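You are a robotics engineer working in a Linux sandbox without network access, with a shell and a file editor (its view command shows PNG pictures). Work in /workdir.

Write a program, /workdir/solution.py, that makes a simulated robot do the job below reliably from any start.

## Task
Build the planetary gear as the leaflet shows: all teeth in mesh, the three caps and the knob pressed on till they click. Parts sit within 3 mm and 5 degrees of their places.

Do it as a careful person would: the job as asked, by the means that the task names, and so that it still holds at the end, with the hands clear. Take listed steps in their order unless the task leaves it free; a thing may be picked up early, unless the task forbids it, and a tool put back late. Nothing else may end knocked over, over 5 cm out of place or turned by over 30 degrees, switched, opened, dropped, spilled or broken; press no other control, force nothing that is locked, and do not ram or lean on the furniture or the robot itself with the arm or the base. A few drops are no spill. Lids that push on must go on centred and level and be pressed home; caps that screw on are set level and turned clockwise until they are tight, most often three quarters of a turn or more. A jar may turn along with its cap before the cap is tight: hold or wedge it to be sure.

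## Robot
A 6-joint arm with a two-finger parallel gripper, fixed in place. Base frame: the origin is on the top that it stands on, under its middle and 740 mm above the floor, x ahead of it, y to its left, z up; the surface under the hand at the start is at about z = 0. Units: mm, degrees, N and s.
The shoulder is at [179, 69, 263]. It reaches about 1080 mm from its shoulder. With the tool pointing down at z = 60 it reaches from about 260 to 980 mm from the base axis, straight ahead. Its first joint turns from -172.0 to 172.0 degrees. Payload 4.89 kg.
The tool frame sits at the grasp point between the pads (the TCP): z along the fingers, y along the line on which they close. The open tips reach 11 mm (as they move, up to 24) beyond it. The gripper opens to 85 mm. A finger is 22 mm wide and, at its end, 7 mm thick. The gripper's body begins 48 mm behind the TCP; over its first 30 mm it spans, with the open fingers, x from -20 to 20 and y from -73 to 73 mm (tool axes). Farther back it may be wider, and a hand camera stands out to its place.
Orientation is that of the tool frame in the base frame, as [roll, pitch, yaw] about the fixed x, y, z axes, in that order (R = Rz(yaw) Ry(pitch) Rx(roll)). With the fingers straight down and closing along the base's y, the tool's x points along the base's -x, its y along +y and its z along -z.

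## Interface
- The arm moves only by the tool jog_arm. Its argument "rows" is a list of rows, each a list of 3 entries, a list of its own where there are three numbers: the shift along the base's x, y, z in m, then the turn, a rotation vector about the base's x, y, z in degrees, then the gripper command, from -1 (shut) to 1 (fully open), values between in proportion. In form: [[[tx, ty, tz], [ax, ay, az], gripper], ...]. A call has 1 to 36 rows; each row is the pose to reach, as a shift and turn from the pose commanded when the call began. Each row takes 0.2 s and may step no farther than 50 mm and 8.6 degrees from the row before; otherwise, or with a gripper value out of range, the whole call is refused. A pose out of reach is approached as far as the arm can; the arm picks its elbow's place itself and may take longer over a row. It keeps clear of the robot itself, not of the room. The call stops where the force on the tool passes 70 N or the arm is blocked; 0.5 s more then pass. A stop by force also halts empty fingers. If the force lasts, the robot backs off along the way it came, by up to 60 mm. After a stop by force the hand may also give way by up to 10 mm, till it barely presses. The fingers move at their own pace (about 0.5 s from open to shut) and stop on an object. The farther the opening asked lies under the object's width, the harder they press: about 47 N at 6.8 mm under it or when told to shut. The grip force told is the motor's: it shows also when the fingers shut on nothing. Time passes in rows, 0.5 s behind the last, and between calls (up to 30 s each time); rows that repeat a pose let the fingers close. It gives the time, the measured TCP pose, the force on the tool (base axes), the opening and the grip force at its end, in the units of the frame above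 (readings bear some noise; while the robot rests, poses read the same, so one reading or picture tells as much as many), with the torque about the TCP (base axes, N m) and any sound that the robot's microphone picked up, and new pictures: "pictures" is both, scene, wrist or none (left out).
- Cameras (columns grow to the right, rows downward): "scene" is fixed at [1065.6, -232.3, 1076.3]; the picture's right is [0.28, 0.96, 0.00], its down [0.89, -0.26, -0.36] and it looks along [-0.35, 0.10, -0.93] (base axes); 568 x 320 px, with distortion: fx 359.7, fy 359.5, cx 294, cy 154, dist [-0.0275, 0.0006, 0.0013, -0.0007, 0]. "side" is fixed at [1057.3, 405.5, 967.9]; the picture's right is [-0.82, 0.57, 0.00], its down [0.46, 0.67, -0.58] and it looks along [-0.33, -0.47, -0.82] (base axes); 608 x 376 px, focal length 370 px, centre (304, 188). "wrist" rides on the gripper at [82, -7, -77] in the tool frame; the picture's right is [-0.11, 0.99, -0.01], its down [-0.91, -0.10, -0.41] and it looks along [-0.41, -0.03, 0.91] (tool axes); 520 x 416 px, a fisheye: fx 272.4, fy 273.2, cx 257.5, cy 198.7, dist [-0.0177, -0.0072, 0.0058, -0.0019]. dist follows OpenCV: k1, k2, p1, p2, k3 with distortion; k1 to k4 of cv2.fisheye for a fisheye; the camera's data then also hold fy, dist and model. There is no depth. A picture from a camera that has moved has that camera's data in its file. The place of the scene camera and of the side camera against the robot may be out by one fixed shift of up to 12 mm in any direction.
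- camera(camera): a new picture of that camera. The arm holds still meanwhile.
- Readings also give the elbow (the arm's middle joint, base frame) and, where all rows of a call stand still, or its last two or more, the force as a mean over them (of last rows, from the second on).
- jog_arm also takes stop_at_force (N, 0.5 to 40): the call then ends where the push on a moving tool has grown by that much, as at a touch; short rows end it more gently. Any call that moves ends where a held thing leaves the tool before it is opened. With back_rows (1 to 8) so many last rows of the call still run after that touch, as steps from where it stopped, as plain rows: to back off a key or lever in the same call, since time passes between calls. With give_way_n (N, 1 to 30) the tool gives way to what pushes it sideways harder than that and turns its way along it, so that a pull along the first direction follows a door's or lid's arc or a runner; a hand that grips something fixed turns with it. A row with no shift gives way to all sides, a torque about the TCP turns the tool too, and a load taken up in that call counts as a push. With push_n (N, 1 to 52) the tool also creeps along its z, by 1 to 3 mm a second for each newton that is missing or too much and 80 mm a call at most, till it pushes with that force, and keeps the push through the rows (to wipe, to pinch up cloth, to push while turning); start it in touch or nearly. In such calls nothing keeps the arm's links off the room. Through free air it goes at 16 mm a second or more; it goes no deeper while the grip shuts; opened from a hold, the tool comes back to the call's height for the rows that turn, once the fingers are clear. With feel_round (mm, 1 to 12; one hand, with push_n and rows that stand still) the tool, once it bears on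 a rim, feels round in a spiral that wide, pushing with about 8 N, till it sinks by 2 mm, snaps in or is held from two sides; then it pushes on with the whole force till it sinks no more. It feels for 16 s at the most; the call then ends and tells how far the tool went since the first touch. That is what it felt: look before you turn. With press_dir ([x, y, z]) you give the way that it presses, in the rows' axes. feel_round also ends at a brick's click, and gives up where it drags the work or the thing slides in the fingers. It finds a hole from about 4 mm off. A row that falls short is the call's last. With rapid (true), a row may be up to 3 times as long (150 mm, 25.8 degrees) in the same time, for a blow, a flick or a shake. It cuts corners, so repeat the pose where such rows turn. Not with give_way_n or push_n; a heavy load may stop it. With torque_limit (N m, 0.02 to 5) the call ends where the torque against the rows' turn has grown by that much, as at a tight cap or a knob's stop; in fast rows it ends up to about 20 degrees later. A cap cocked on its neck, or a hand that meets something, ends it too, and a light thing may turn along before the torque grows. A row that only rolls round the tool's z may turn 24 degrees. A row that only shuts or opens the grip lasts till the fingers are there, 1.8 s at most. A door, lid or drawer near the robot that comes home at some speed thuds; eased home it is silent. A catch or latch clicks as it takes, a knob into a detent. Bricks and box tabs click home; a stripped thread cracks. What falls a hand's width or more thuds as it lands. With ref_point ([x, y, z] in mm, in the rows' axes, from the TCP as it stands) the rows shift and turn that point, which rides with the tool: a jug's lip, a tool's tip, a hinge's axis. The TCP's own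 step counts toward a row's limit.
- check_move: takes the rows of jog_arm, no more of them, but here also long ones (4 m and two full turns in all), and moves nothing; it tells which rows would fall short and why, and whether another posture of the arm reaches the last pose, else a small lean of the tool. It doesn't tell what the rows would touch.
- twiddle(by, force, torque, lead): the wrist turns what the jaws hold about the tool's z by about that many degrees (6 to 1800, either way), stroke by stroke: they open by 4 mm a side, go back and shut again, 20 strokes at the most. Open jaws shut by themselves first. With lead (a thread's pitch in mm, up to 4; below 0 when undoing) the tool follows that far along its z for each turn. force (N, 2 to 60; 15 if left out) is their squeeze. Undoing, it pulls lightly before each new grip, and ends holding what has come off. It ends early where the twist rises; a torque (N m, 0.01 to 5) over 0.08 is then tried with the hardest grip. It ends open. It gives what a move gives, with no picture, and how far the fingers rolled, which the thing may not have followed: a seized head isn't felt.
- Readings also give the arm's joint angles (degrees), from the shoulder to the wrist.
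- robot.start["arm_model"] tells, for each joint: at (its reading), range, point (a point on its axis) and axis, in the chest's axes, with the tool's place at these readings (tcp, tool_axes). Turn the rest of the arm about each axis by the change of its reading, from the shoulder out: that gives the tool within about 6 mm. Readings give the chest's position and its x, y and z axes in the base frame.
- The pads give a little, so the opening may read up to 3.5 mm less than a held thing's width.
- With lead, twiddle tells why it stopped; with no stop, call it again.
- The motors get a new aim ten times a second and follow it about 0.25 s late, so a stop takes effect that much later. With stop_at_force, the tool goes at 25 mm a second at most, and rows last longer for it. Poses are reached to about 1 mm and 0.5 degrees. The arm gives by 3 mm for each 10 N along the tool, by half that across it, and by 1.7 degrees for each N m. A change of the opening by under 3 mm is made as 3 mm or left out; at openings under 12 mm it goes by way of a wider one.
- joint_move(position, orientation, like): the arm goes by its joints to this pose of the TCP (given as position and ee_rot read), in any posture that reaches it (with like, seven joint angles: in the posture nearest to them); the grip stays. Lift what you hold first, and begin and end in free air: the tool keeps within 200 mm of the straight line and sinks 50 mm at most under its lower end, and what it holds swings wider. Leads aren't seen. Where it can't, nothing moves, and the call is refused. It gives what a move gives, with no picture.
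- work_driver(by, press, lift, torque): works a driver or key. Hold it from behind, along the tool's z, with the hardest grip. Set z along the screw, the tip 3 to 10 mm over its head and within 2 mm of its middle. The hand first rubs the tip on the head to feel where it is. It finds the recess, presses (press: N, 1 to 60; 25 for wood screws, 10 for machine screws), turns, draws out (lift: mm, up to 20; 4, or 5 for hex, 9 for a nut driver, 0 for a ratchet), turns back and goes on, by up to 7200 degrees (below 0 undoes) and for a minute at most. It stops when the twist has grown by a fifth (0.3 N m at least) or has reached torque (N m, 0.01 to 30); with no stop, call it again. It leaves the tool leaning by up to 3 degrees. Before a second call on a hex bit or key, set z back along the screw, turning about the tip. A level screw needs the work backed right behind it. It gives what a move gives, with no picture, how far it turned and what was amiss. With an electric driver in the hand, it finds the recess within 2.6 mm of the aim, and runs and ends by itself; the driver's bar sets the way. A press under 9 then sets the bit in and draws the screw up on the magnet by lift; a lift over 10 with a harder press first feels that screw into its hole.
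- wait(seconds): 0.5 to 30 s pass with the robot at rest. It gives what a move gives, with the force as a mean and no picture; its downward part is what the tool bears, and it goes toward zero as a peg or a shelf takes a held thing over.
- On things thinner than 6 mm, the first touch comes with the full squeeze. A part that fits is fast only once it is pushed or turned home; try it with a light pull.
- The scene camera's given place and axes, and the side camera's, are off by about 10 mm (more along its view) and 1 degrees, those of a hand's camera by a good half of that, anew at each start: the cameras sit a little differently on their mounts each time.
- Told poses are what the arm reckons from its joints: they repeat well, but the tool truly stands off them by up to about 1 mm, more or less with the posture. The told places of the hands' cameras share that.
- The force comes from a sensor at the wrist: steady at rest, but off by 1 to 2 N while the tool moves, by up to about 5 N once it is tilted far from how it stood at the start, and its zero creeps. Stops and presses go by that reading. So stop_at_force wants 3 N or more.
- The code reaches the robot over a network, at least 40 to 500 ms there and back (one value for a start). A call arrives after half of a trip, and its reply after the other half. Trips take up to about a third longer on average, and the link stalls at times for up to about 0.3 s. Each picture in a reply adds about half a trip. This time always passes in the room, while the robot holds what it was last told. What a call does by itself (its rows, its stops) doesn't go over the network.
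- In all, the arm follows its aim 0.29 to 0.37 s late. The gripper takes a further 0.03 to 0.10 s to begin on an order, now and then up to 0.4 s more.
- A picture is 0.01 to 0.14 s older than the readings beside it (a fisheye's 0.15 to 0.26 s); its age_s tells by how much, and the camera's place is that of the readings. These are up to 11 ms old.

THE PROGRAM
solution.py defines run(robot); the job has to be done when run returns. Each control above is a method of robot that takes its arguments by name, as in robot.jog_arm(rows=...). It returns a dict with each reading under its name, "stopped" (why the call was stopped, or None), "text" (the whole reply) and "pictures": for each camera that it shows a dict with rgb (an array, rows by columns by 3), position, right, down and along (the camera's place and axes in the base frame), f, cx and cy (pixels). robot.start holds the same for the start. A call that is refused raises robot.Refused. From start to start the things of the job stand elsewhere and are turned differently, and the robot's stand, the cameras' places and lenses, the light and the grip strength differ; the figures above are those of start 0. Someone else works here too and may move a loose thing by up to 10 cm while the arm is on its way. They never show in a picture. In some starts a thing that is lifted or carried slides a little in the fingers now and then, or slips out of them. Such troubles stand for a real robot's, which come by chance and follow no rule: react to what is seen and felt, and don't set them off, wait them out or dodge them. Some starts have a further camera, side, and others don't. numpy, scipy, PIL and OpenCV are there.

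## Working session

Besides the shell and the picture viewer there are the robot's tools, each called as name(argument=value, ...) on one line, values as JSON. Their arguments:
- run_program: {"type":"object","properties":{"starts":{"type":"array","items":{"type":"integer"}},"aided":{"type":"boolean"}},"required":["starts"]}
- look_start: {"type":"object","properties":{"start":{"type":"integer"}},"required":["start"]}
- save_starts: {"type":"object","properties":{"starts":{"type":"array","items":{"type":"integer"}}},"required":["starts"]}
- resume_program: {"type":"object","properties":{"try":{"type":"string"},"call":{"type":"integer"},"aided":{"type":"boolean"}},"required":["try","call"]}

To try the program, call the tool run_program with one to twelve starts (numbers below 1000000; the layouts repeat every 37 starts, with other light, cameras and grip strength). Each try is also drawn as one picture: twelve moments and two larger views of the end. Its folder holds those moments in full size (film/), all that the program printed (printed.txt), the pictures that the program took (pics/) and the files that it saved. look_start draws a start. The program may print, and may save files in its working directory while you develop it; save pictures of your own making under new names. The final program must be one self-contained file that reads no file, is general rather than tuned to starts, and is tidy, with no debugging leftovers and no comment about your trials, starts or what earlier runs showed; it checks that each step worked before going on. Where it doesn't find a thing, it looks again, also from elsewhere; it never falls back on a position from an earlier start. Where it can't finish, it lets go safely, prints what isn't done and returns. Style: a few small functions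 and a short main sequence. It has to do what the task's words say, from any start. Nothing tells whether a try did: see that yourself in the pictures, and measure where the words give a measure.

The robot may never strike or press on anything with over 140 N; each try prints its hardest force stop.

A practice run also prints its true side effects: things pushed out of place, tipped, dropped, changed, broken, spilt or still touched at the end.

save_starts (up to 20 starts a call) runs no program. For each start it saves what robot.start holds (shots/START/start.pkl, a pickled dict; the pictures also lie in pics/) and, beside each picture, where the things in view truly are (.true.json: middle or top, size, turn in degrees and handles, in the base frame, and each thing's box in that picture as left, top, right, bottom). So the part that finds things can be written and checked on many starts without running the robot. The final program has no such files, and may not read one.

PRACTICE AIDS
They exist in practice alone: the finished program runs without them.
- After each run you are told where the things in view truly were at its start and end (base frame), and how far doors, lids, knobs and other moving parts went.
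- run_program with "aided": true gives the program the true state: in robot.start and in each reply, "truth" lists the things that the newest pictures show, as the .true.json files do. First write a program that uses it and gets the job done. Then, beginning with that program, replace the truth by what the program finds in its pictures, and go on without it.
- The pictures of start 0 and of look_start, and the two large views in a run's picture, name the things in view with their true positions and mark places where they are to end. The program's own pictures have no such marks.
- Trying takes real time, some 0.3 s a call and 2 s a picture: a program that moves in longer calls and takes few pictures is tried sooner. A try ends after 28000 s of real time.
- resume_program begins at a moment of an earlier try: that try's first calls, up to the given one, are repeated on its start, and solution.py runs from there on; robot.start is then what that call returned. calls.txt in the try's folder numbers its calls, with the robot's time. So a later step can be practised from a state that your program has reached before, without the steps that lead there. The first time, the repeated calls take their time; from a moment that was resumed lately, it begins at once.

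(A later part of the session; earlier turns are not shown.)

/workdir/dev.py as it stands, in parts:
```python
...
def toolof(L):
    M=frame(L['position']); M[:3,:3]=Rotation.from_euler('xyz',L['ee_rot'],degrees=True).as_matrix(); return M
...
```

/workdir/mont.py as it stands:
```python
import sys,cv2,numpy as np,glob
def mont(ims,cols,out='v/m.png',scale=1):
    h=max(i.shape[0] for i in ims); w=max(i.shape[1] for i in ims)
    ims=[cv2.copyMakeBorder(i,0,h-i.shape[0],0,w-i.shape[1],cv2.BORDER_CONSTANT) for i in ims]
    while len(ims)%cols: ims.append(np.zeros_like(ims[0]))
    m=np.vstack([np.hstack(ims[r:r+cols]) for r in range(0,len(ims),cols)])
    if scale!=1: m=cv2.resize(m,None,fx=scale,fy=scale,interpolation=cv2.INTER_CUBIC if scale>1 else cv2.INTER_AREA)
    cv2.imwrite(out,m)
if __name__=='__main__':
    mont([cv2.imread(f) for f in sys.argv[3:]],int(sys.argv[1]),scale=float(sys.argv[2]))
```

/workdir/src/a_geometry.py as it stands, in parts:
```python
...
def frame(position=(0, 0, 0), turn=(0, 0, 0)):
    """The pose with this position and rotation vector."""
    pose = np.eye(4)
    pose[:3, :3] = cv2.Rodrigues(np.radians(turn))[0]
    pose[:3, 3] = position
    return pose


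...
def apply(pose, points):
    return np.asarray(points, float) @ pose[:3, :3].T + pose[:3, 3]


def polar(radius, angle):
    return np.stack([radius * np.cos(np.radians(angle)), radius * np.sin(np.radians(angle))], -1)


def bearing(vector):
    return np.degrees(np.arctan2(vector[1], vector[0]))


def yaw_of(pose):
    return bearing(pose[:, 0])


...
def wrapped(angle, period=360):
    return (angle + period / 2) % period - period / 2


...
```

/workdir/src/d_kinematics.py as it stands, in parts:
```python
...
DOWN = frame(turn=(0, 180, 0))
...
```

View /workdir/leaflets_026.png

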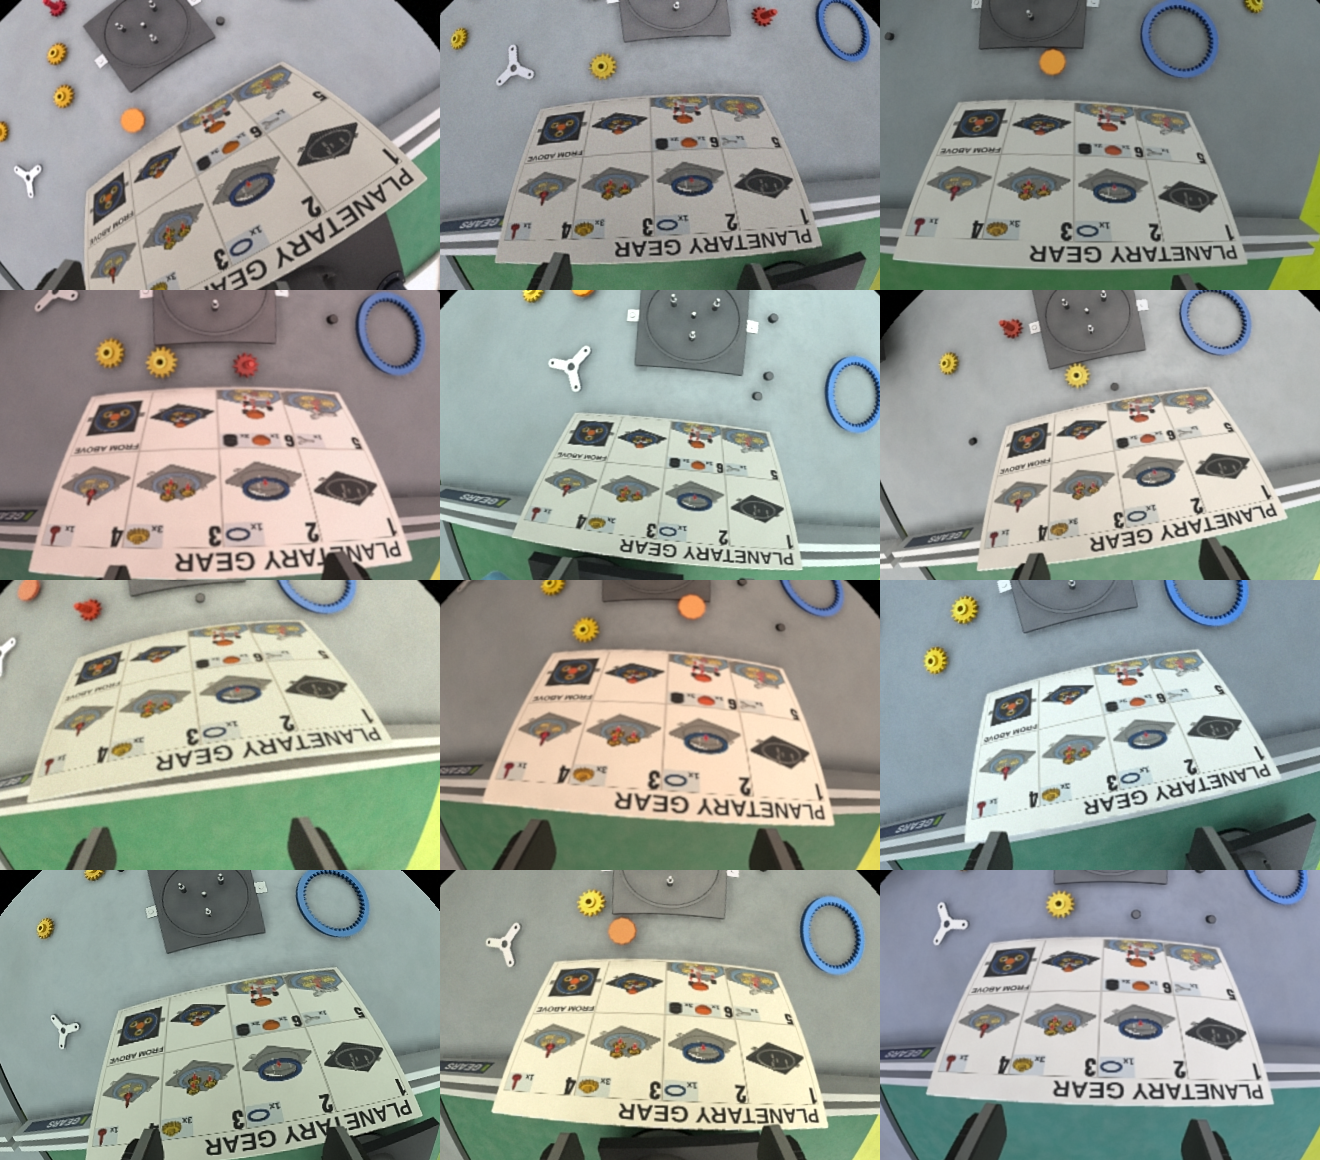

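run_program(starts=[135,136,137,138,139,140,141,142,143,144,145,146], aided=false)

```text
start 135: the program ran to its end; ended at 2067 s after 970 calls; force stops 5, the hardest at 101 N; side effects: none; picture: runs/031_start135/film.png
truly, at the start (base frame, mm): ring gear middle [824.0, -369.0, 1.0], turned 12.0 degrees; planet gear middle [331.0, -9.0, 7.0], turned -92.0 degrees; planet gear middle [271.0, -388.0, 7.0], turned -4.0 degrees; planet gear middle [260.0, -296.0, 7.0], turned 169.0 degrees; sun gear middle [700.0, -212.0, 27.0], turned -11.0 degrees; planet carrier middle [138.0, -307.0, -1.0], turned 143.0 degrees; axle cap middle [741.0, -59.0, 2.0], turned 39.0 degrees; axle cap middle [635.0, -369.0, 2.0], turned -33.0 degrees; axle cap middle [795.0, -137.0, 2.0], turned -16.0 degrees; drive knob middle [277.0, -121.0, 6.0], turned -48.0 degrees; gear leaflet middle [517.0, -540.0, 125.0], turned -178.0 degrees
truly, at the end (base frame, mm): ring gear middle [503.0, -245.0, 13.0], turned -25.0 degrees; planet gear middle [469.0, -227.0, 19.0], turned -89.0 degrees; planet gear middle [537.0, -227.0, 19.0], turned -39.0 degrees; planet gear middle [503.0, -285.0, 19.0], turned 172.0 degrees; sun gear middle [700.0, -212.0, 27.0], turned -11.0 degrees; planet carrier middle [138.0, -307.0, -1.0], turned 143.0 degrees; axle cap middle [741.0, -59.0, 2.0], turned 39.0 degrees; axle cap middle [625.0, -253.0, 2.0], turned -33.0 degrees; axle cap middle [795.0, -137.0, 2.0], turned -16.0 degrees; drive knob middle [277.0, -121.0, 6.0], turned -48.0 degrees; gear leaflet middle [502.0, -485.0, 125.0], turned 162.0 degrees
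Going on with the sun: no sun is in sight.
Going on with the sun: no sun is in sight.
Going on with the sun: no sun is in sight.
Going on with the sun: no sun is in sight.
Going on with the sun: no sun is in sight.
Going on with the sun: no sun is in sight.
Going on with the sun: no sun is in sight.
Going on with the sun: no sun is in sight.
Going on with the sun: no sun is in sight.
Going on with the sun: no sun is in sight.
Going on with the sun: no sun is in sight.
Going on with the sun: no sun is in sight.
Going on with the sun: no sun is in sight.
Going on with the sun: no sun is in sight.
Going on with the sun: no sun is in sight.
Going on with the sun: no sun is in sight.
Stopped: the sun could not be fitted. Not fitted: sun, carrier, cap, cap, cap, knob.

start 136: the program ran to its end; ended at 520 s after 323 calls; force stops 0; side effects: none; picture: runs/031_start136/film.png
truly, at the start (base frame, mm): ring gear middle [589.0, 1.0, -3.0], turned 139.0 degrees; planet gear middle [763.0, 540.0, 3.0], turned -45.0 degrees; planet gear middle [633.0, 591.0, 3.0], turned 101.0 degrees; planet gear middle [847.0, 58.0, 3.0], turned -147.0 degrees; sun gear middle [768.0, 449.0, 24.0], turned -151.0 degrees; planet carrier middle [609.0, 504.0, -5.0], turned 86.0 degrees; axle cap middle [704.0, 752.0, -2.0], turned -152.0 degrees; axle cap middle [811.0, 317.0, -2.0], turned 104.0 degrees; axle cap middle [875.0, -21.0, -2.0], turned -88.0 degrees; drive knob middle [551.0, 209.0, 2.0], turned -31.0 degrees; gear leaflet middle [385.0, 401.0, 114.0], turned 91.0 degrees
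truly, at the end (base frame, mm): ring gear middle [682.0, 280.0, 9.0], turned 143.0 degrees; planet gear middle [642.0, 280.0, 15.0], turned -31.0 degrees; planet gear middle [702.0, 316.0, 15.0], turned 17.0 degrees; planet gear middle [703.0, 245.0, 15.0], turned -128.0 degrees; sun gear middle [682.0, 281.0, 36.0], turned -154.0 degrees; planet carrier middle [672.0, 281.0, 34.0], turned 90.0 degrees; axle cap middle [702.0, 316.0, 47.0], turned 12.0 degrees; axle cap middle [642.0, 280.0, 47.0], turned 43.0 degrees; axle cap middle [703.0, 245.0, 47.0], turned -102.0 degrees; drive knob middle [682.0, 281.0, 73.0], turned -22.0 degrees; gear leaflet middle [385.0, 401.0, 114.0], turned 91.0 degrees
The planetary gear is built.

start 137: the program ran to its end; ended at 495 s after 299 calls; force stops 0; side effects: none; picture: runs/031_start137/film.png
truly, at the start (base frame, mm): ring gear middle [800.0, -336.0, -2.0], turned 175.0 degrees; planet gear middle [292.0, -107.0, 4.0], turned -176.0 degrees; planet gear middle [366.0, -328.0, 4.0], turned 77.0 degrees; planet gear middle [514.0, -458.0, 4.0], turned -93.0 degrees; sun gear middle [569.0, -146.0, 26.0], turned 152.0 degrees; planet carrier middle [226.0, -393.0, -4.0], turned 132.0 degrees; axle cap middle [610.0, -178.0, -1.0], turned -62.0 degrees; axle cap middle [792.0, -121.0, -1.0], turned -79.0 degrees; axle cap middle [645.0, -442.0, -1.0], turned -149.0 degrees; drive knob middle [392.0, -236.0, 3.0], turned -116.0 degrees; gear leaflet middle [566.0, -591.0, 118.0], turned -180.0 degrees
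truly, at the end (base frame, mm): ring gear middle [553.0, -309.0, 10.0], turned 147.0 degrees; planet gear middle [518.0, -286.0, 16.0], turned -176.0 degrees; planet gear middle [591.0, -290.0, 16.0], turned 64.0 degrees; planet gear middle [550.0, -351.0, 16.0], turned -80.0 degrees; sun gear middle [553.0, -309.0, 38.0], turned 159.0 degrees; planet carrier middle [552.0, -320.0, 35.0], turned 177.0 degrees; axle cap middle [550.0, -351.0, 49.0], turned 157.0 degrees; axle cap middle [518.0, -286.0, 49.0], turned -173.0 degrees; axle cap middle [590.0, -290.0, 49.0], turned -35.0 degrees; drive knob middle [553.0, -309.0, 75.0], turned -120.0 degrees; gear leaflet middle [566.0, -591.0, 118.0], turned -180.0 degrees
The planetary gear is built.

start 138: the program ran to its end; ended at 506 s after 311 calls; force stops 0; side effects: none; picture: runs/031_start138/film.png
truly, at the start (base frame, mm): ring gear middle [797.0, -209.0, 7.0], turned 102.0 degrees; planet gear middle [427.0, 48.0, 14.0], turned -175.0 degrees; planet gear middle [440.0, -260.0, 14.0], turned 178.0 degrees; planet gear middle [643.0, -266.0, 14.0], turned 49.0 degrees; sun gear middle [910.0, -67.0, 36.0], turned 35.0 degrees; planet carrier middle [320.0, 120.0, 5.0], turned 31.0 degrees; axle cap middle [539.0, -282.0, 8.0], turned -104.0 degrees; axle cap middle [819.0, -22.0, 8.0], turned -21.0 degrees; axle cap middle [937.0, -128.0, 8.0], turned 11.0 degrees; drive knob middle [372.0, -149.0, 13.0], turned 140.0 degrees; gear leaflet middle [583.0, -420.0, 141.0], turned 175.0 degrees
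truly, at the end (base frame, mm): ring gear middle [556.0, -131.0, 20.0], turned 70.0 degrees; planet gear middle [519.0, -108.0, 26.0], turned 135.0 degrees; planet gear middle [594.0, -113.0, 26.0], turned -57.0 degrees; planet gear middle [553.0, -175.0, 26.0], turned 16.0 degrees; sun gear middle [555.0, -132.0, 49.0], turned 39.0 degrees; planet carrier middle [546.0, -126.0, 46.0], turned 56.0 degrees; axle cap middle [552.0, -175.0, 60.0], turned -108.0 degrees; axle cap middle [594.0, -113.0, 60.0], turned 81.0 degrees; axle cap middle [519.0, -108.0, 60.0], turned -97.0 degrees; drive knob middle [555.0, -132.0, 87.0], turned 172.0 degrees; gear leaflet middle [583.0, -420.0, 141.0], turned 175.0 degrees
The planetary gear is built.

start 139: the program ran to its end; ended at 532 s after 320 calls; force stops 0; side effects: none; picture: runs/031_start139/film.png
truly, at the start (base frame, mm): ring gear middle [618.0, 55.0, -1.0], turned -91.0 degrees; planet gear middle [845.0, 482.0, 5.0], turned 87.0 degrees; planet gear middle [604.0, 675.0, 5.0], turned -25.0 degrees; planet gear middle [772.0, 453.0, 5.0], turned -116.0 degrees; sun gear middle [732.0, -33.0, 25.0], turned -176.0 degrees; planet carrier middle [619.0, 467.0, -3.0], turned 16.0 degrees; axle cap middle [563.0, 152.0, 0.0], turned -85.0 degrees; axle cap middle [941.0, 138.0, 0.0], turned -27.0 degrees; axle cap middle [837.0, -120.0, 0.0], turned 23.0 degrees; drive knob middle [596.0, 304.0, 4.0], turned -110.0 degrees; gear leaflet middle [448.0, 292.0, 127.0], turned 85.0 degrees
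truly, at the end (base frame, mm): ring gear middle [735.0, 266.0, 10.0], turned -47.0 degrees; planet gear middle [751.0, 231.0, 16.0], turned 116.0 degrees; planet gear middle [757.0, 298.0, 16.0], turned -100.0 degrees; planet gear middle [697.0, 270.0, 16.0], turned 117.0 degrees; sun gear middle [735.0, 266.0, 36.0], turned -142.0 degrees; planet carrier middle [741.0, 274.0, 33.0], turned -36.0 degrees; axle cap middle [697.0, 270.0, 46.0], turned -94.0 degrees; axle cap middle [751.0, 231.0, 46.0], turned 13.0 degrees; axle cap middle [757.0, 298.0, 46.0], turned 162.0 degrees; drive knob middle [735.0, 266.0, 70.0], turned -145.0 degrees; gear leaflet middle [448.0, 292.0, 127.0], turned 85.0 degrees
The planetary gear is built.

start 140: the program ran to its end; ended at 481 s after 310 calls; force stops 0; side effects: none; picture: runs/031_start140/film.png
truly, at the start (base frame, mm): ring gear middle [760.0, -116.0, 5.0], turned 156.0 degrees; planet gear middle [786.0, 330.0, 11.0], turned 14.0 degrees; planet gear middle [875.0, 287.0, 11.0], turned -113.0 degrees; planet gear middle [662.0, 412.0, 11.0], turned -46.0 degrees; sun gear middle [842.0, -242.0, 31.0], turned -6.0 degrees; planet carrier middle [745.0, 561.0, 3.0], turned 158.0 degrees; axle cap middle [926.0, 142.0, 6.0], turned 33.0 degrees; axle cap middle [922.0, 98.0, 6.0], turned -159.0 degrees; axle cap middle [864.0, 1.0, 6.0], turned 35.0 degrees; drive knob middle [616.0, 240.0, 10.0], turned 8.0 degrees; gear leaflet middle [481.0, 63.0, 124.0], turned 89.0 degrees
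truly, at the end (base frame, mm): ring gear middle [760.0, 172.0, 16.0], turned 159.0 degrees; planet gear middle [722.0, 169.0, 22.0], turned -42.0 degrees; planet gear middle [783.0, 140.0, 22.0], turned -90.0 degrees; planet gear middle [777.0, 207.0, 22.0], turned -138.0 degrees; sun gear middle [761.0, 172.0, 42.0], turned 17.0 degrees; planet carrier middle [751.0, 171.0, 39.0], turned 94.0 degrees; axle cap middle [722.0, 169.0, 52.0], turned -51.0 degrees; axle cap middle [782.0, 140.0, 52.0], turned -143.0 degrees; axle cap middle [777.0, 207.0, 52.0], turned -179.0 degrees; drive knob middle [761.0, 172.0, 76.0], turned -5.0 degrees; gear leaflet middle [481.0, 63.0, 124.0], turned 89.0 degrees
The planetary gear is built.

start 141: the program ran to its end; ended at 565 s after 322 calls; force stops 0; side effects: none; picture: runs/031_start141/film.png
truly, at the start (base frame, mm): ring gear middle [825.0, -235.0, 1.0], turned -168.0 degrees; planet gear middle [417.0, -113.0, 8.0], turned -4.0 degrees; planet gear middle [352.0, -366.0, 8.0], turned 64.0 degrees; planet gear middle [548.0, -57.0, 8.0], turned -166.0 degrees; sun gear middle [702.0, -289.0, 30.0], turned -172.0 degrees; planet carrier middle [190.0, -318.0, -1.0], turned -101.0 degrees; axle cap middle [624.0, -83.0, 2.0], turned -28.0 degrees; axle cap middle [687.0, -194.0, 2.0], turned -75.0 degrees; axle cap middle [847.0, -110.0, 2.0], turned -8.0 degrees; drive knob middle [399.0, -195.0, 7.0], turned -10.0 degrees; gear leaflet middle [520.0, -538.0, 127.0], turned -174.0 degrees
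truly, at the end (base frame, mm): ring gear middle [551.0, -260.0, 14.0], turned 103.0 degrees; planet gear middle [553.0, -303.0, 20.0], turned -45.0 degrees; planet gear middle [514.0, -240.0, 20.0], turned 50.0 degrees; planet gear middle [587.0, -236.0, 20.0], turned 121.0 degrees; sun gear middle [551.0, -260.0, 43.0], turned -169.0 degrees; planet carrier middle [560.0, -254.0, 40.0], turned -58.0 degrees; axle cap middle [587.0, -237.0, 54.0], turned -11.0 degrees; axle cap middle [553.0, -302.0, 54.0], turned -150.0 degrees; axle cap middle [514.0, -240.0, 54.0], turned -81.0 degrees; drive knob middle [551.0, -260.0, 81.0], turned 16.0 degrees; gear leaflet middle [520.0, -538.0, 127.0], turned -174.0 degrees
The planetary gear is built.

start 142: the program ran to its end; ended at 547 s after 334 calls; force stops 0; side effects: none; picture: runs/031_start142/film.png
truly, at the start (base frame, mm): ring gear middle [328.0, -87.0, 1.0], turned 104.0 degrees; planet gear middle [678.0, -335.0, 7.0], turned 147.0 degrees; planet gear middle [829.0, -540.0, 7.0], turned -21.0 degrees; planet gear middle [348.0, -313.0, 7.0], turned 77.0 degrees; sun gear middle [583.0, -179.0, 27.0], turned -154.0 degrees; planet carrier middle [674.0, -468.0, -1.0], turned -33.0 degrees; axle cap middle [545.0, -150.0, 2.0], turned 179.0 degrees; axle cap middle [396.0, -231.0, 2.0], turned 37.0 degrees; axle cap middle [519.0, -567.0, 2.0], turned 126.0 degrees; drive knob middle [386.0, -383.0, 6.0], turned 26.0 degrees; gear leaflet middle [709.0, -81.0, 127.0], turned -51.0 degrees
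truly, at the end (base frame, mm): ring gear middle [516.0, -305.0, 13.0], turned 136.0 degrees; planet gear middle [547.0, -279.0, 19.0], turned -135.0 degrees; planet gear middle [524.0, -345.0, 19.0], turned -39.0 degrees; planet gear middle [478.0, -291.0, 19.0], turned 58.0 degrees; sun gear middle [516.0, -305.0, 39.0], turned -160.0 degrees; planet carrier middle [524.0, -299.0, 37.0], turned -49.0 degrees; axle cap middle [524.0, -345.0, 50.0], turned 53.0 degrees; axle cap middle [547.0, -279.0, 50.0], turned 109.0 degrees; axle cap middle [479.0, -292.0, 50.0], turned 78.0 degrees; drive knob middle [516.0, -305.0, 75.0], turned 46.0 degrees; gear leaflet middle [709.0, -81.0, 127.0], turned -51.0 degrees
The planetary gear is built.

start 143: the program ran to its end; ended at 626 s after 350 calls; force stops 0; side effects: none; picture: runs/031_start143/film.png
truly, at the start (base frame, mm): ring gear middle [675.0, -133.0, -2.0], turned 28.0 degrees; planet gear middle [595.0, 563.0, 5.0], turned 153.0 degrees; planet gear middle [735.0, 372.0, 5.0], turned -49.0 degrees; planet gear middle [543.0, 396.0, 5.0], turned 172.0 degrees; sun gear middle [836.0, 47.0, 27.0], turned 155.0 degrees; planet carrier middle [746.0, 568.0, -4.0], turned 79.0 degrees; axle cap middle [662.0, 18.0, -1.0], turned -53.0 degrees; axle cap middle [711.0, 57.0, -1.0], turned 13.0 degrees; axle cap middle [619.0, 50.0, -1.0], turned 34.0 degrees; drive knob middle [840.0, 265.0, 3.0], turned -117.0 degrees; gear leaflet middle [401.0, 206.0, 129.0], turned 93.0 degrees
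truly, at the end (base frame, mm): ring gear middle [682.0, 211.0, 11.0], turned -162.0 degrees; planet gear middle [702.0, 249.0, 17.0], turned 47.0 degrees; planet gear middle [706.0, 175.0, 17.0], turned -3.0 degrees; planet gear middle [639.0, 208.0, 17.0], turned -122.0 degrees; sun gear middle [683.0, 211.0, 39.0], turned 174.0 degrees; planet carrier middle [687.0, 220.0, 37.0], turned -27.0 degrees; axle cap middle [702.0, 248.0, 51.0], turned 60.0 degrees; axle cap middle [640.0, 209.0, 51.0], turned -78.0 degrees; axle cap middle [706.0, 175.0, 51.0], turned 27.0 degrees; drive knob middle [683.0, 211.0, 77.0], turned -117.0 degrees; gear leaflet middle [401.0, 206.0, 129.0], turned 93.0 degrees
Going on with the planet: the planet seems to have moved.
The planetary gear is built.

start 144: the program ran to its end; ended at 540 s after 308 calls; force stops 0; side effects: none; picture: runs/031_start144/film.png
truly, at the start (base frame, mm): ring gear middle [457.0, -206.0, 2.0], turned 110.0 degrees; planet gear middle [455.0, -616.0, 9.0], turned 29.0 degrees; planet gear middle [448.0, -765.0, 9.0], turned -167.0 degrees; planet gear middle [189.0, -663.0, 9.0], turned 51.0 degrees; sun gear middle [120.0, -625.0, 31.0], turned 75.0 degrees; planet carrier middle [398.0, -904.0, 0.0], turned -161.0 degrees; axle cap middle [296.0, -378.0, 3.0], turned -100.0 degrees; axle cap middle [272.0, -314.0, 3.0], turned -3.0 degrees; axle cap middle [358.0, -380.0, 3.0], turned 15.0 degrees; drive knob middle [308.0, -782.0, 8.0], turned 86.0 degrees; gear leaflet middle [595.0, -522.0, 133.0], turned -88.0 degrees
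truly, at the end (base frame, mm): ring gear middle [302.0, -519.0, 15.0], turned 44.0 degrees; planet gear middle [345.0, -517.0, 21.0], turned 133.0 degrees; planet gear middle [281.0, -557.0, 21.0], turned -131.0 degrees; planet gear middle [279.0, -482.0, 21.0], turned 61.0 degrees; sun gear middle [302.0, -519.0, 44.0], turned 77.0 degrees; planet carrier middle [296.0, -529.0, 41.0], turned 152.0 degrees; axle cap middle [345.0, -518.0, 55.0], turned 156.0 degrees; axle cap middle [281.0, -557.0, 55.0], turned 42.0 degrees; axle cap middle [279.0, -482.0, 55.0], turned 75.0 degrees; drive knob middle [302.0, -519.0, 82.0], turned 84.0 degrees; gear leaflet middle [595.0, -522.0, 133.0], turned -88.0 degrees
The planetary gear is built.

start 145: the program ran to its end; ended at 491 s after 320 calls; force stops 0; side effects: none; picture: runs/031_start145/film.png
truly, at the start (base frame, mm): ring gear middle [618.0, -437.0, 4.0], turned -79.0 degrees; planet gear middle [642.0, 1.0, 10.0], turned 146.0 degrees; planet gear middle [915.0, -20.0, 10.0], turned 137.0 degrees; planet gear middle [597.0, -60.0, 10.0], turned -60.0 degrees; sun gear middle [526.0, -242.0, 31.0], turned -35.0 degrees; planet carrier middle [693.0, 192.0, 2.0], turned 63.0 degrees; axle cap middle [770.0, -118.0, 5.0], turned 103.0 degrees; axle cap middle [963.0, -410.0, 5.0], turned 136.0 degrees; axle cap middle [807.0, -426.0, 5.0], turned -100.0 degrees; drive knob middle [773.0, 129.0, 9.0], turned -55.0 degrees; gear leaflet middle [372.0, -194.0, 135.0], turned 88.0 degrees
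truly, at the end (base frame, mm): ring gear middle [662.0, -208.0, 16.0], turned -31.0 degrees; planet gear middle [682.0, -243.0, 22.0], turned 35.0 degrees; planet gear middle [683.0, -173.0, 22.0], turned 130.0 degrees; planet gear middle [622.0, -207.0, 22.0], turned -108.0 degrees; sun gear middle [663.0, -208.0, 43.0], turned 27.0 degrees; planet carrier middle [652.0, -207.0, 40.0], turned 89.0 degrees; axle cap middle [683.0, -173.0, 54.0], turned 146.0 degrees; axle cap middle [682.0, -243.0, 54.0], turned -89.0 degrees; axle cap middle [622.0, -207.0, 54.0], turned -151.0 degrees; drive knob middle [663.0, -208.0, 79.0], turned -89.0 degrees; gear leaflet middle [372.0, -194.0, 135.0], turned 88.0 degrees
The planetary gear is built.

start 146: the program ran to its end; ended at 678 s after 380 calls; force stops 0; side effects: none; picture: runs/031_start146/film.png
truly, at the start (base frame, mm): ring gear middle [753.0, -76.0, 0.0], turned -173.0 degrees; planet gear middle [677.0, 390.0, 6.0], turned -37.0 degrees; planet gear middle [802.0, 297.0, 6.0], turned -122.0 degrees; planet gear middle [903.0, 129.0, 6.0], turned 120.0 degrees; sun gear middle [943.0, 35.0, 25.0], turned 41.0 degrees; planet carrier middle [997.0, 287.0, -2.0], turned -84.0 degrees; axle cap middle [871.0, -182.0, 1.0], turned 176.0 degrees; axle cap middle [936.0, 421.0, 1.0], turned 163.0 degrees; axle cap middle [988.0, 36.0, 1.0], turned -75.0 degrees; drive knob middle [656.0, -221.0, 5.0], turned 106.0 degrees; gear leaflet middle [477.0, 54.0, 123.0], turned 85.0 degrees
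truly, at the end (base frame, mm): ring gear middle [764.0, 121.0, 11.0], turned -64.0 degrees; planet gear middle [786.0, 153.0, 17.0], turned -123.0 degrees; planet gear middle [781.0, 87.0, 17.0], turned -52.0 degrees; planet gear middle [727.0, 124.0, 17.0], turned 46.0 degrees; sun gear middle [765.0, 121.0, 37.0], turned 68.0 degrees; planet carrier middle [770.0, 129.0, 34.0], turned -34.0 degrees; axle cap middle [781.0, 87.0, 47.0], turned -177.0 degrees; axle cap middle [786.0, 152.0, 47.0], turned 173.0 degrees; axle cap middle [727.0, 124.0, 47.0], turned 54.0 degrees; drive knob middle [765.0, 121.0, 70.0], turned 142.0 degrees; gear leaflet middle [477.0, 54.0, 123.0], turned 85.0 degrees
Going on with the planet: the part slipped out of the fingers.
Going on with the carrier: the part slipped out of the fingers.
The planetary gear is built.
```

View /workdir/runs/031_start135/film.png

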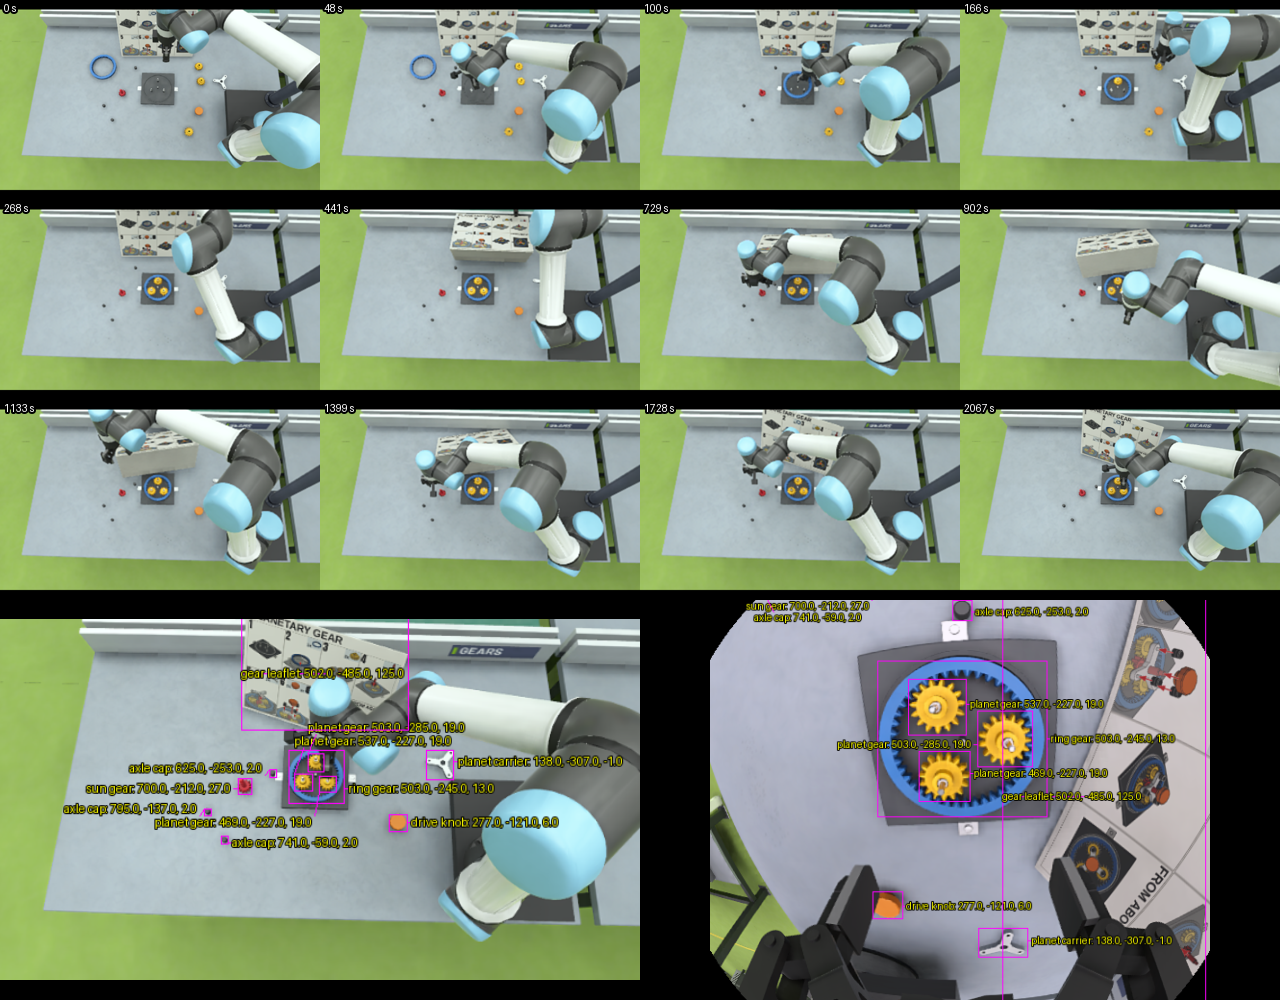

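```bash
cd /workdir && ls runs/031_start135/pics | grep wrist.png | wc -l && python - <<'E'
import glob,cv2,numpy as np
F=sorted(glob.glob('runs/031_start135/pics/*wrist.png'))
ims=[]
for i in (2,8,9,10,31,32):
    im=cv2.imread(F[i]); cv2.putText(im,F[i].split('/')[-1],(3,14),0,.5,(0,0,255),1); ims.append(im)
cv2.imwrite('m135.png',np.vstack([np.hstack(ims[i:i+3]) for i in range(0,6,3)]))
E
cat runs/031_start135/pics/008_wrist.json; grep -v -E "jog_arm$|check_move$|camera$" runs/031_start135/calls.txt | head
```

```text
292cat: runs/031_start135/pics/008_wrist.json: No such file or directory
```

View /workdir/m135.png

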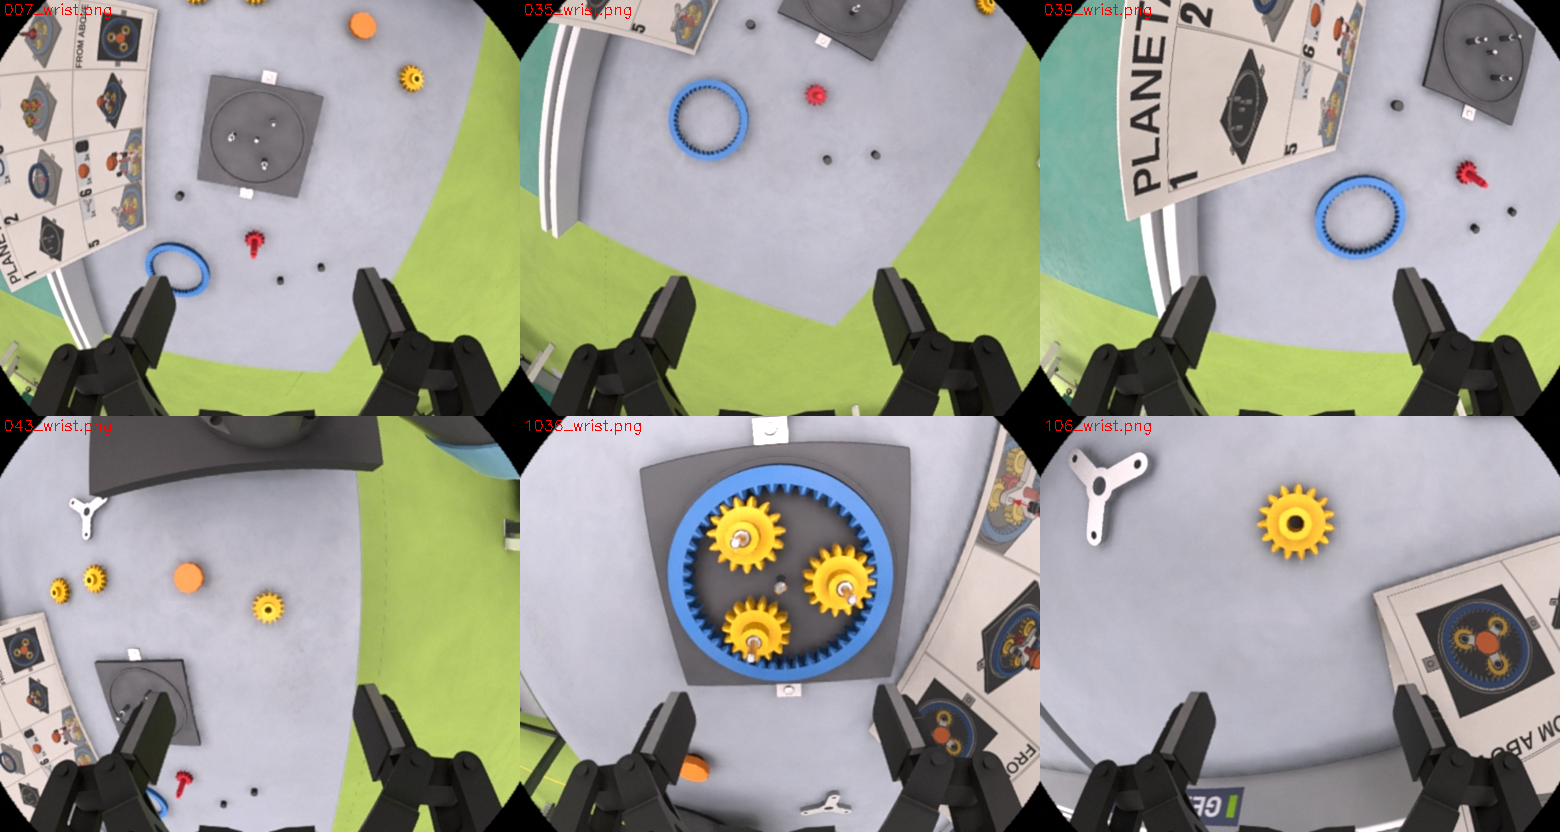

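```bash
cd /workdir && ls runs/031_start135/pics | sort -n | head -24 | tr '\n' ' '; cat runs/031_start135/pics/007_wrist.json; echo; cat runs/031_start135/pics/002_scene.json; echo; ls runs | wc -l; ls shots | wc -l; cat src/e_survey.py | sed -n 1,80p
```

```text
000_scene.json 000_scene.png 000_side.json 000_side.png 000_wrist.json 000_wrist.png 002_scene.json 002_scene.png 003_side.json 003_side.png 004_wrist.json 004_wrist.png 007_wrist.json 007_wrist.png 012_wrist.json 012_wrist.png 016_wrist.json 016_wrist.png 020_wrist.json 020_wrist.png 025_wrist.json 025_wrist.png 029_wrist.json 029_wrist.png {"position": [423.0, -248.4, 439.0], "right": [-0.1885, 0.9817, -0.0293], "down": [0.8722, 0.1811, 0.4543], "along": [0.4513, 0.0601, -0.8904], "f": 260.0, "cx": 259.7, "cy": 212.6, "fy": 260.7, "dist": [0.0209, -0.0062, 0.009, -0.001], "model": "fisheye", "age_s": 0.194}
{"position": [482.0, 161.3, 1119.4], "right": [-0.9993, -0.0369, 0.0], "down": [-0.0355, 0.959, -0.2813], "along": [0.0104, -0.2811, -0.9596], "f": 378.2, "cx": 285.8, "cy": 160.5, "fy": 377.4, "dist": [-0.0218, 0.0019, -0.0016, -0.0003, 0], "model": "radial", "age_s": 0.103}
206
40
# ---------------------------------------------------------------- finding things roughly

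LEAFLET_SLOPE, LEAFLET_LENGTH, LEAFLET_DEPTH = 60, 0.73, 0.47   # lengths as parts of its width
# Its print as blots: place across and up, half width and height, darkness.
LEAFLET_PRINT = [(0.36, 0.49, .10, .05, .8), (0.12, 0.46, .09, .06, .55), (-0.12, 0.46, .09, .055, .5),
                 (-0.36, 0.45, .09, .05, .4), (0.36, 0.08, .12, .07, .4), (0.12, 0.07, .12, .07, .45),
                 (-0.12, 0.17, .09, .05, .8), (-0.36, 0.16, .10, .09, .8), (0.18, 0.69, .33, .022, .5)]


def peaks(score, width):
    """Row and column of each local maximum, the highest first."""
    rows, columns = np.nonzero((score == cv2.dilate(score, np.ones((width, width)))) & (score > 0))
    return sorted(zip(rows, columns), key=lambda at: -score[at])


def plate_guesses(views):
    """Places of dark grey, plain patches of the plate's size on lighter ground, best first."""
    ground, cell = grid(SHOULDER[:2], 1100, 10), 10
    total = np.zeros(ground.shape[:2], np.float32)
    for view in views:
        rgb, shown = view.colours(at_height(ground, 0))
        light = np.log(rgb.mean(2) + 5)
        tint = cv2.blur(np.log((rgb.max(2) + 5) / (rgb.min(2) + 5)), (11, 11))
        inner = cv2.blur(light, (11, 11))
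        spread = np.sqrt(np.abs(cv2.blur(light ** 2, (11, 11)) - inner ** 2))
        around = [np.roll(cv2.blur(light, (3, 3)), np.round(polar(160 / cell, a)).astype(int), (0, 1))
                  for a in range(0, 360, 30)]
        score = np.minimum(np.sort(around, 0)[2] - inner, 0.5) - spread - np.maximum(tint - 0.3, 0)
        total += cv2.dilate(np.maximum(score, 0) * cv2.erode(shown.astype(np.float32), np.ones((11, 11))),
                            np.ones((3, 3)))
    distance = norm(ground - SHOULDER[:2], axis=-1)
    total = cv2.GaussianBlur(total * ((distance > 300) & (distance < 950)), (0, 0), 2)
    return [ground[at] for at in peaks(total, 21)[:3]]


def match_plate(view, guess):
    """How well a plate near the guess agrees with the picture, its pose and the kit's scale."""
    fits = []
    for scale in (0.92, 0.96, 1.0, 1.04, 1.08):
        shape = kit_shapes(scale)["plate"]
        pose = search([view], shape, turns_of(shape, frame((*guess, 7)), 6), 60, 2.5)
        pose = refine([view], shape, pose, (10, 10, 15, 0, 0, 5), (5, 3, 2))
        fits.append((view.agreement(shape, pose) - abs(pose[2, 3] - 7) / 300, pose, scale))
    return max(fits, key=lambda fit: fit[0])


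def leaflet_guesses(plate):
    """Leaflets all round the plate, each as x and y of its foot, the way it leans, and its width."""
    return [(*(plate[:2, 3] + polar(away, way) + polar(aside, way + 90)), way, 420)
            for way, away, aside in product(range(0, 360, 9), range(110, 330, 20), range(-150, 151, 25))]


def match_leaflet(views, guesses, level):
    """Improves the likeliest guesses until the leaflet's print fits the pictures."""
    across, up = np.meshgrid(np.linspace(-.49, .49, 40), np.linspace(.01, LEAFLET_LENGTH - .01, 30))
    ink = sum(dark / (1 + (((across - a) / w) ** 2 + ((up - u) / h) ** 2) ** 3) for a, u, w, h, dark in LEAFLET_PRINT)
    face = apply(frame(turn=(0, -LEAFLET_SLOPE, 0)), at_height(np.stack([up, across], -1), 0))

    def mismatch(leaflet, views=views):
        x, y, way, width = leaflet
        total = 0
        for view in views:
            rgb, shown = view.colours(apply(frame((x, y, level), (0, 0, way)), face * width))
            if shown.mean() > 0.2:
                light = rgb.mean(2)[shown]
                total += np.cov(light, ink[shown])[0, 1] / (light.std() + 1) / ink[shown].std() * shown.mean()
        return total

    likeliest = sorted(guesses, key=lambda leaflet: mismatch(leaflet, views[:1]))[:8]
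    return by_cost(descend(mismatch, guess, (12, 12, 4, 20)) for guess in likeliest)[0]
```

```bash
cd /workdir && sed -n 1,75p src/h_bench.py; ls *.py
```

```text
# ---------------------------------------------------------------- what is where on the bench

# The edge agreement from which a part counts as recognised in a close view.
SURE = {"ring": 0.25, "planet": 0.25, "sun": 0.23, "carrier": 0.4, "cap": 0.5, "knob": 0.33}


class Bench:
    """The plate, the kit's shapes, the parts that lie about and those that are fitted."""

    def __init__(self, arm):
        self.arm, self.loose, self.fitted, self.level = arm, [], {}, -5
        self.mishaps = set()   # the kinds of which a part may have fallen
        self.missed_at = np.zeros(3)   # where a part last failed to show
        self.without_caps, self.cap_places = None, []   # a view of the gears, and where caps came or went since
        arm.rise(360 - arm.pose[2, 3])
        views = self.find_plate()
        leaflet = match_leaflet(views, leaflet_guesses(self.plate), self.level)
        self.fence_leaflet(leaflet, margin=18)
        self.measure_plate(views[-1])
        self.fence_plate()
        close = arm.look_at(apply(self.leaflet, (65, 0, 110)), 290, -10, yaw_of(self.leaflet))
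        self.fence_leaflet(match_leaflet([close], [leaflet], self.level), margin=5)
        self.note(views[-1])
        for side in (-330, 330):
            self.scan(self.beside_plate(0, side))

    def find_plate(self):
        arm = self.arm
        for way in (0, -60, 60, -30):
            views = arm.room_views() + [arm.view()]
            for guess in plate_guesses(views):
                with suppress(Trouble):
                    view = arm.look_at((*guess, 0), 360, -10)
                    match, self.plate, self.scale = match_plate(view, guess)
                    log("plate guess", guess, match, ps(self.plate)) #D
                    if match > 0.4:
                        return views + [view]
            arm.look_at((*polar(600, way), 0), 420, -10)
        raise Trouble("the base plate is not in sight")

    def fence_leaflet(self, leaflet, margin):
        x, y, way, width = leaflet
        self.leaflet = frame((x, y, self.level), (0, 0, way))
        log("leaflet", ps(self.leaflet), width, len(SHOTS) - 1) #D
        half, depth = width / 2 + 2 + margin, LEAFLET_DEPTH * width
        self.arm.room.fixtures.update(
            face=block(self.leaflet @ frame(turn=(0, -LEAFLET_SLOPE, 0)), (0, -half, -3 * margin),
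                       (LEAFLET_LENGTH * width + margin, half, margin)),
            back=block(self.leaflet, (0.3 * width, -half, 0), (depth + margin, half, 0.5 * width)),
            rail=block(self.leaflet, (depth - 10, -2000, -50), (2000, 2000, 90)))

    def measure_plate(self, first):
        """Views the plate from several sides, which also shows how the camera sits on the hand."""
        arm, facing = self.arm, yaw_of(self.arm.pose) + 180
        arm.room.fixtures["bench"] = floor(85)
        views = [first] + [arm.look_at(self.plate[:3, 3], 150, 20, facing + turn, slant)
                           for turn, slant in ((0, 0), (0, 20), (90, -20), (180, 20), (180, -10))]
        for _ in range(2):
            self.plate, self.scale, arm.mount_error = calibrate(views, self.plate, self.scale)
        self.shapes, self.level = kit_shapes(self.scale), self.plate[2, 3] - 11.5 * self.scale
        self.plate = max(alike(self.shapes["plate"], self.plate),
                         key=lambda pose: agreement(views, self.shapes["axles"], pose))
        log("plate", ps(self.plate), self.scale, step_between(frame(), arm.mount_error), np.array([v.agreement(self.shapes["plate"], self.plate) for v in views])) #D
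        if agreement(views, self.shapes["axles"], self.plate) < 0.2:
            raise Trouble("the base plate could not be measured")

    def fence_plate(self):
        body, lugs = np.multiply([(95, 95, 0), (117, 11.5, -5.5)], self.scale)
        fixtures = self.arm.room.fixtures
        fixtures.update(bench=floor(self.level - 0.5), pin=post(self.plate, 4, 27 * self.scale),
                        plate=block(self.plate, (*-body[:2], -20), body),
                        lugs=block(self.plate, (*-lugs[:2], -20), lugs))
        fixtures.update({angle: post(self.place(angle, 0), 5, 47.5 * self.scale) for angle in AXLE_ANGLES})

    def place(self, axle, height):
dev.py
e1.py
e2.py
e3.py
e4.py
e5.py
e6.py
ed.py
elb.py
elb2.py
elb3.py
elb4.py
elb5.py
final_026.py
final_030.py
leafgap.py
leafmove.py
lint.py
mont.py
press.py
solution.py
summ.py
t1.py
t10.py
t11.py
t12.py
t13.py
t14.py
t15.py
t16.py
t17.py
t18.py
t19.py
t2.py
t20.py
t21.py
t22.py
t23.py
t24.py
t25.py
t26.py
t27.py
t28.py
t29.py
t3.py
t30.py
t31.py
t32.py
t33.py
t34.py
t35.py
t4.py
t5.py
t6.py
t7.py
t8.py
t9.py
tab.py
tr.py
```

```bash
cd /workdir && cat > leafset.py <<'E'
from dev import *
import os
# true leaflet per layout
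TRUE={}
for d in sorted(glob.glob('runs/0*')):
    k=int(d.split('start')[1].split('_')[0])%37 if d.split('start')[1].isdigit() else None
    if k is None or k in TRUE or not os.path.exists(d+'/rec.pkl'): continue
    R=pickle.load(open(d+'/rec.pkl','rb'))
    if not isinstance(R,dict) or 'leaflet' not in R or 'shots' not in R: continue
    T=[x for L in R['shots'] for x in L.get('truth',[]) if 'leaflet' in x['name']]
    if not T: continue
    t=T[0]; c=np.array(t['centre'])
    way=min((t['yaw']+90,t['yaw']-90),key=lambda a:abs(wrapped(a-bearing(c[:2]-R['plate'][:2,3]))))
    TRUE[k]=dict(leaflet=np.array([*(c[:2]-polar(t['size'][1]/2,way)),way,t['size'][0]]),plate=R['plate'],level=R['level'],scale=R['scale'])
print(len(TRUE))
def pic(f):
    P=json.load(open(f[:-3]+'json')); P['rgb']=cv2.imread(f)[...,::-1].copy(); return P
def cam(P):
    M=frame(P['position']); M[:3,:3]=Rotation.from_matrix(np.c_[P['right'],P['down'],P['along']]).as_matrix(); return M
S={}
for d in sorted(glob.glob('runs/0*'),reverse=True):
    s=d.split('start')[1]
    if not s.isdigit() or int(d[5:8])<12 or int(s) in S: continue
    F=sorted(glob.glob(d+'/pics/*.png'),key=lambda f:int(f.split('/')[-1].split('_')[0]))
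    W=[f for f in F if 'wrist' in f]
    if len(W)<11: continue
    if os.path.exists(d+'/rec.pkl'):
        R=pickle.load(open(d+'/rec.pkl','rb')); L=R['shots'][0]; mount=inv(toolof(L))@cam(L['pictures']['wrist']); rot=L['ee_rot']
    else:
        mount=inv(DOWN)@cam(pic(W[0])); mount[:3,3]=(82,-3,-77); rot=None
    room=[pic(f) for f in F if 'wrist' not in f and 0<int(f.split('/')[-1].split('_')[0])<5]
    wr=[(P,cam(P)@inv(mount)) for P in map(pic,W[1:9])]
    S[int(s)]=dict(room=room,wrist=wr,run=d,**TRUE[int(s)%37])
    if int(s)%9==0: print(s,rot,mount[:3,3],len(room))
pickle.dump(S,open('leafset.pkl','wb')); print(len(S))
for k,t in sorted(TRUE.items()):
    l=t['leaflet']; print(k,apply(inv(frame((*l[:2],0),(0,0,l[2]))),t['plate'][:3,3])[:2],l[3],round(wrapped(yaw_of(t['plate'])-l[2]),1),end=' | ')
E
OMP_NUM_THREADS=1 python leafset.py
```

```text
37
144 None [ 82.  -3. -77.] 2
135 None [ 82.  -3. -77.] 2
126 None [ 82.  -3. -77.] 2
117 None [ 82.  -3. -77.] 2
72 [179.9, 0.0, -179.9] [ 75.3   -0.04 -75.1 ] 2
45 [-180.0, 0.0, 179.9] [ 78.     1.26 -77.5 ] 2
27 [-179.9, 0.0, -180.0] [ 77.1    5.57 -76.71] 2
18 [-180.0, 0.0, -180.0] [ 77.7  -4.1 -77.3] 2
9 [-180.0, 0.0, 180.0] [ 79.6   0.2 -72.3] 2
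0 [-179.9, 0.0, -179.9] [ 82.51  -6.59 -76.39] 2
36 [180.0, 0.0, -180.0] [ 83.9  -6.6 -76.9] 2
87
0 [-187.87   54.83] 452.0 0.7 | 1 [-199.11   49.86] 414.0 2.3 | 2 [-180.91  -79.99] 419.0 0.2 | 3 [-177.77    1.49] 442.0 -0.1 | 4 [-196.65   19.5 ] 388.0 1.7 | 5 [-181.09   -0.97] 427.0 0.5 | 6 [-183.48   16.74] 417.0 -2.1 | 7 [-185.84  -30.98] 415.0 2.7 | 8 [-186.17   -4.28] 394.0 1.3 | 9 [-175.5   -2.6] 450.0 -0.1 | 10 [-181.49   -2.11] 422.0 0.3 | 11 [-196.52    7.35] 420.0 1.3 | 12 [-179.1    94.09] 428.0 1.6 | 13 [-178.04   -1.93] 391.0 3.6 | 14 [-193.43   -1.2 ] 411.0 -0.4 | 15 [-190.26 -139.07] 401.0 3.7 | 16 [-205.54    5.03] 389.0 3.7 | 17 [-187.99   62.39] 393.0 -6.3 | 18 [-194.57  -79.48] 431.0 -1.3 | 19 [-200.39   18.71] 400.0 3.3 | 20 [-159.33  -33.  ] 399.0 6.0 | 21 [-196.27   25.45] 391.0 4.8 | 22 [-174.95   23.93] 455.0 -1.8 | 23 [-177.17   31.99] 435.0 0.4 | 24 [-200.36   -3.82] 415.0 -1.9 | 25 [-205.9   125.81] 392.0 -0.1 | 26 [-189.36  -12.36] 403.0 -2.8 | 27 [-181.39  -52.76] 449.0 1.3 | 28 [-190.76    0.65] 426.0 -0.0 | 29 [-186.57 -114.26] 397.0 5.7 | 30 [-176.35   60.25] 420.0 -4.0 | 31 [-192.83  -52.5 ] 423.0 1.6 | 32 [-180.67   10.02] 439.0 -0.8 | 33 [-193.03   12.85] 436.0 -0.2 | 34 [-190.4    4.3] 435.0 1.2 | 35 [-186.42  -92.31] 409.0 1.5 | 36 [-189.59  -84.51] 414.0 0.5 | 
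```

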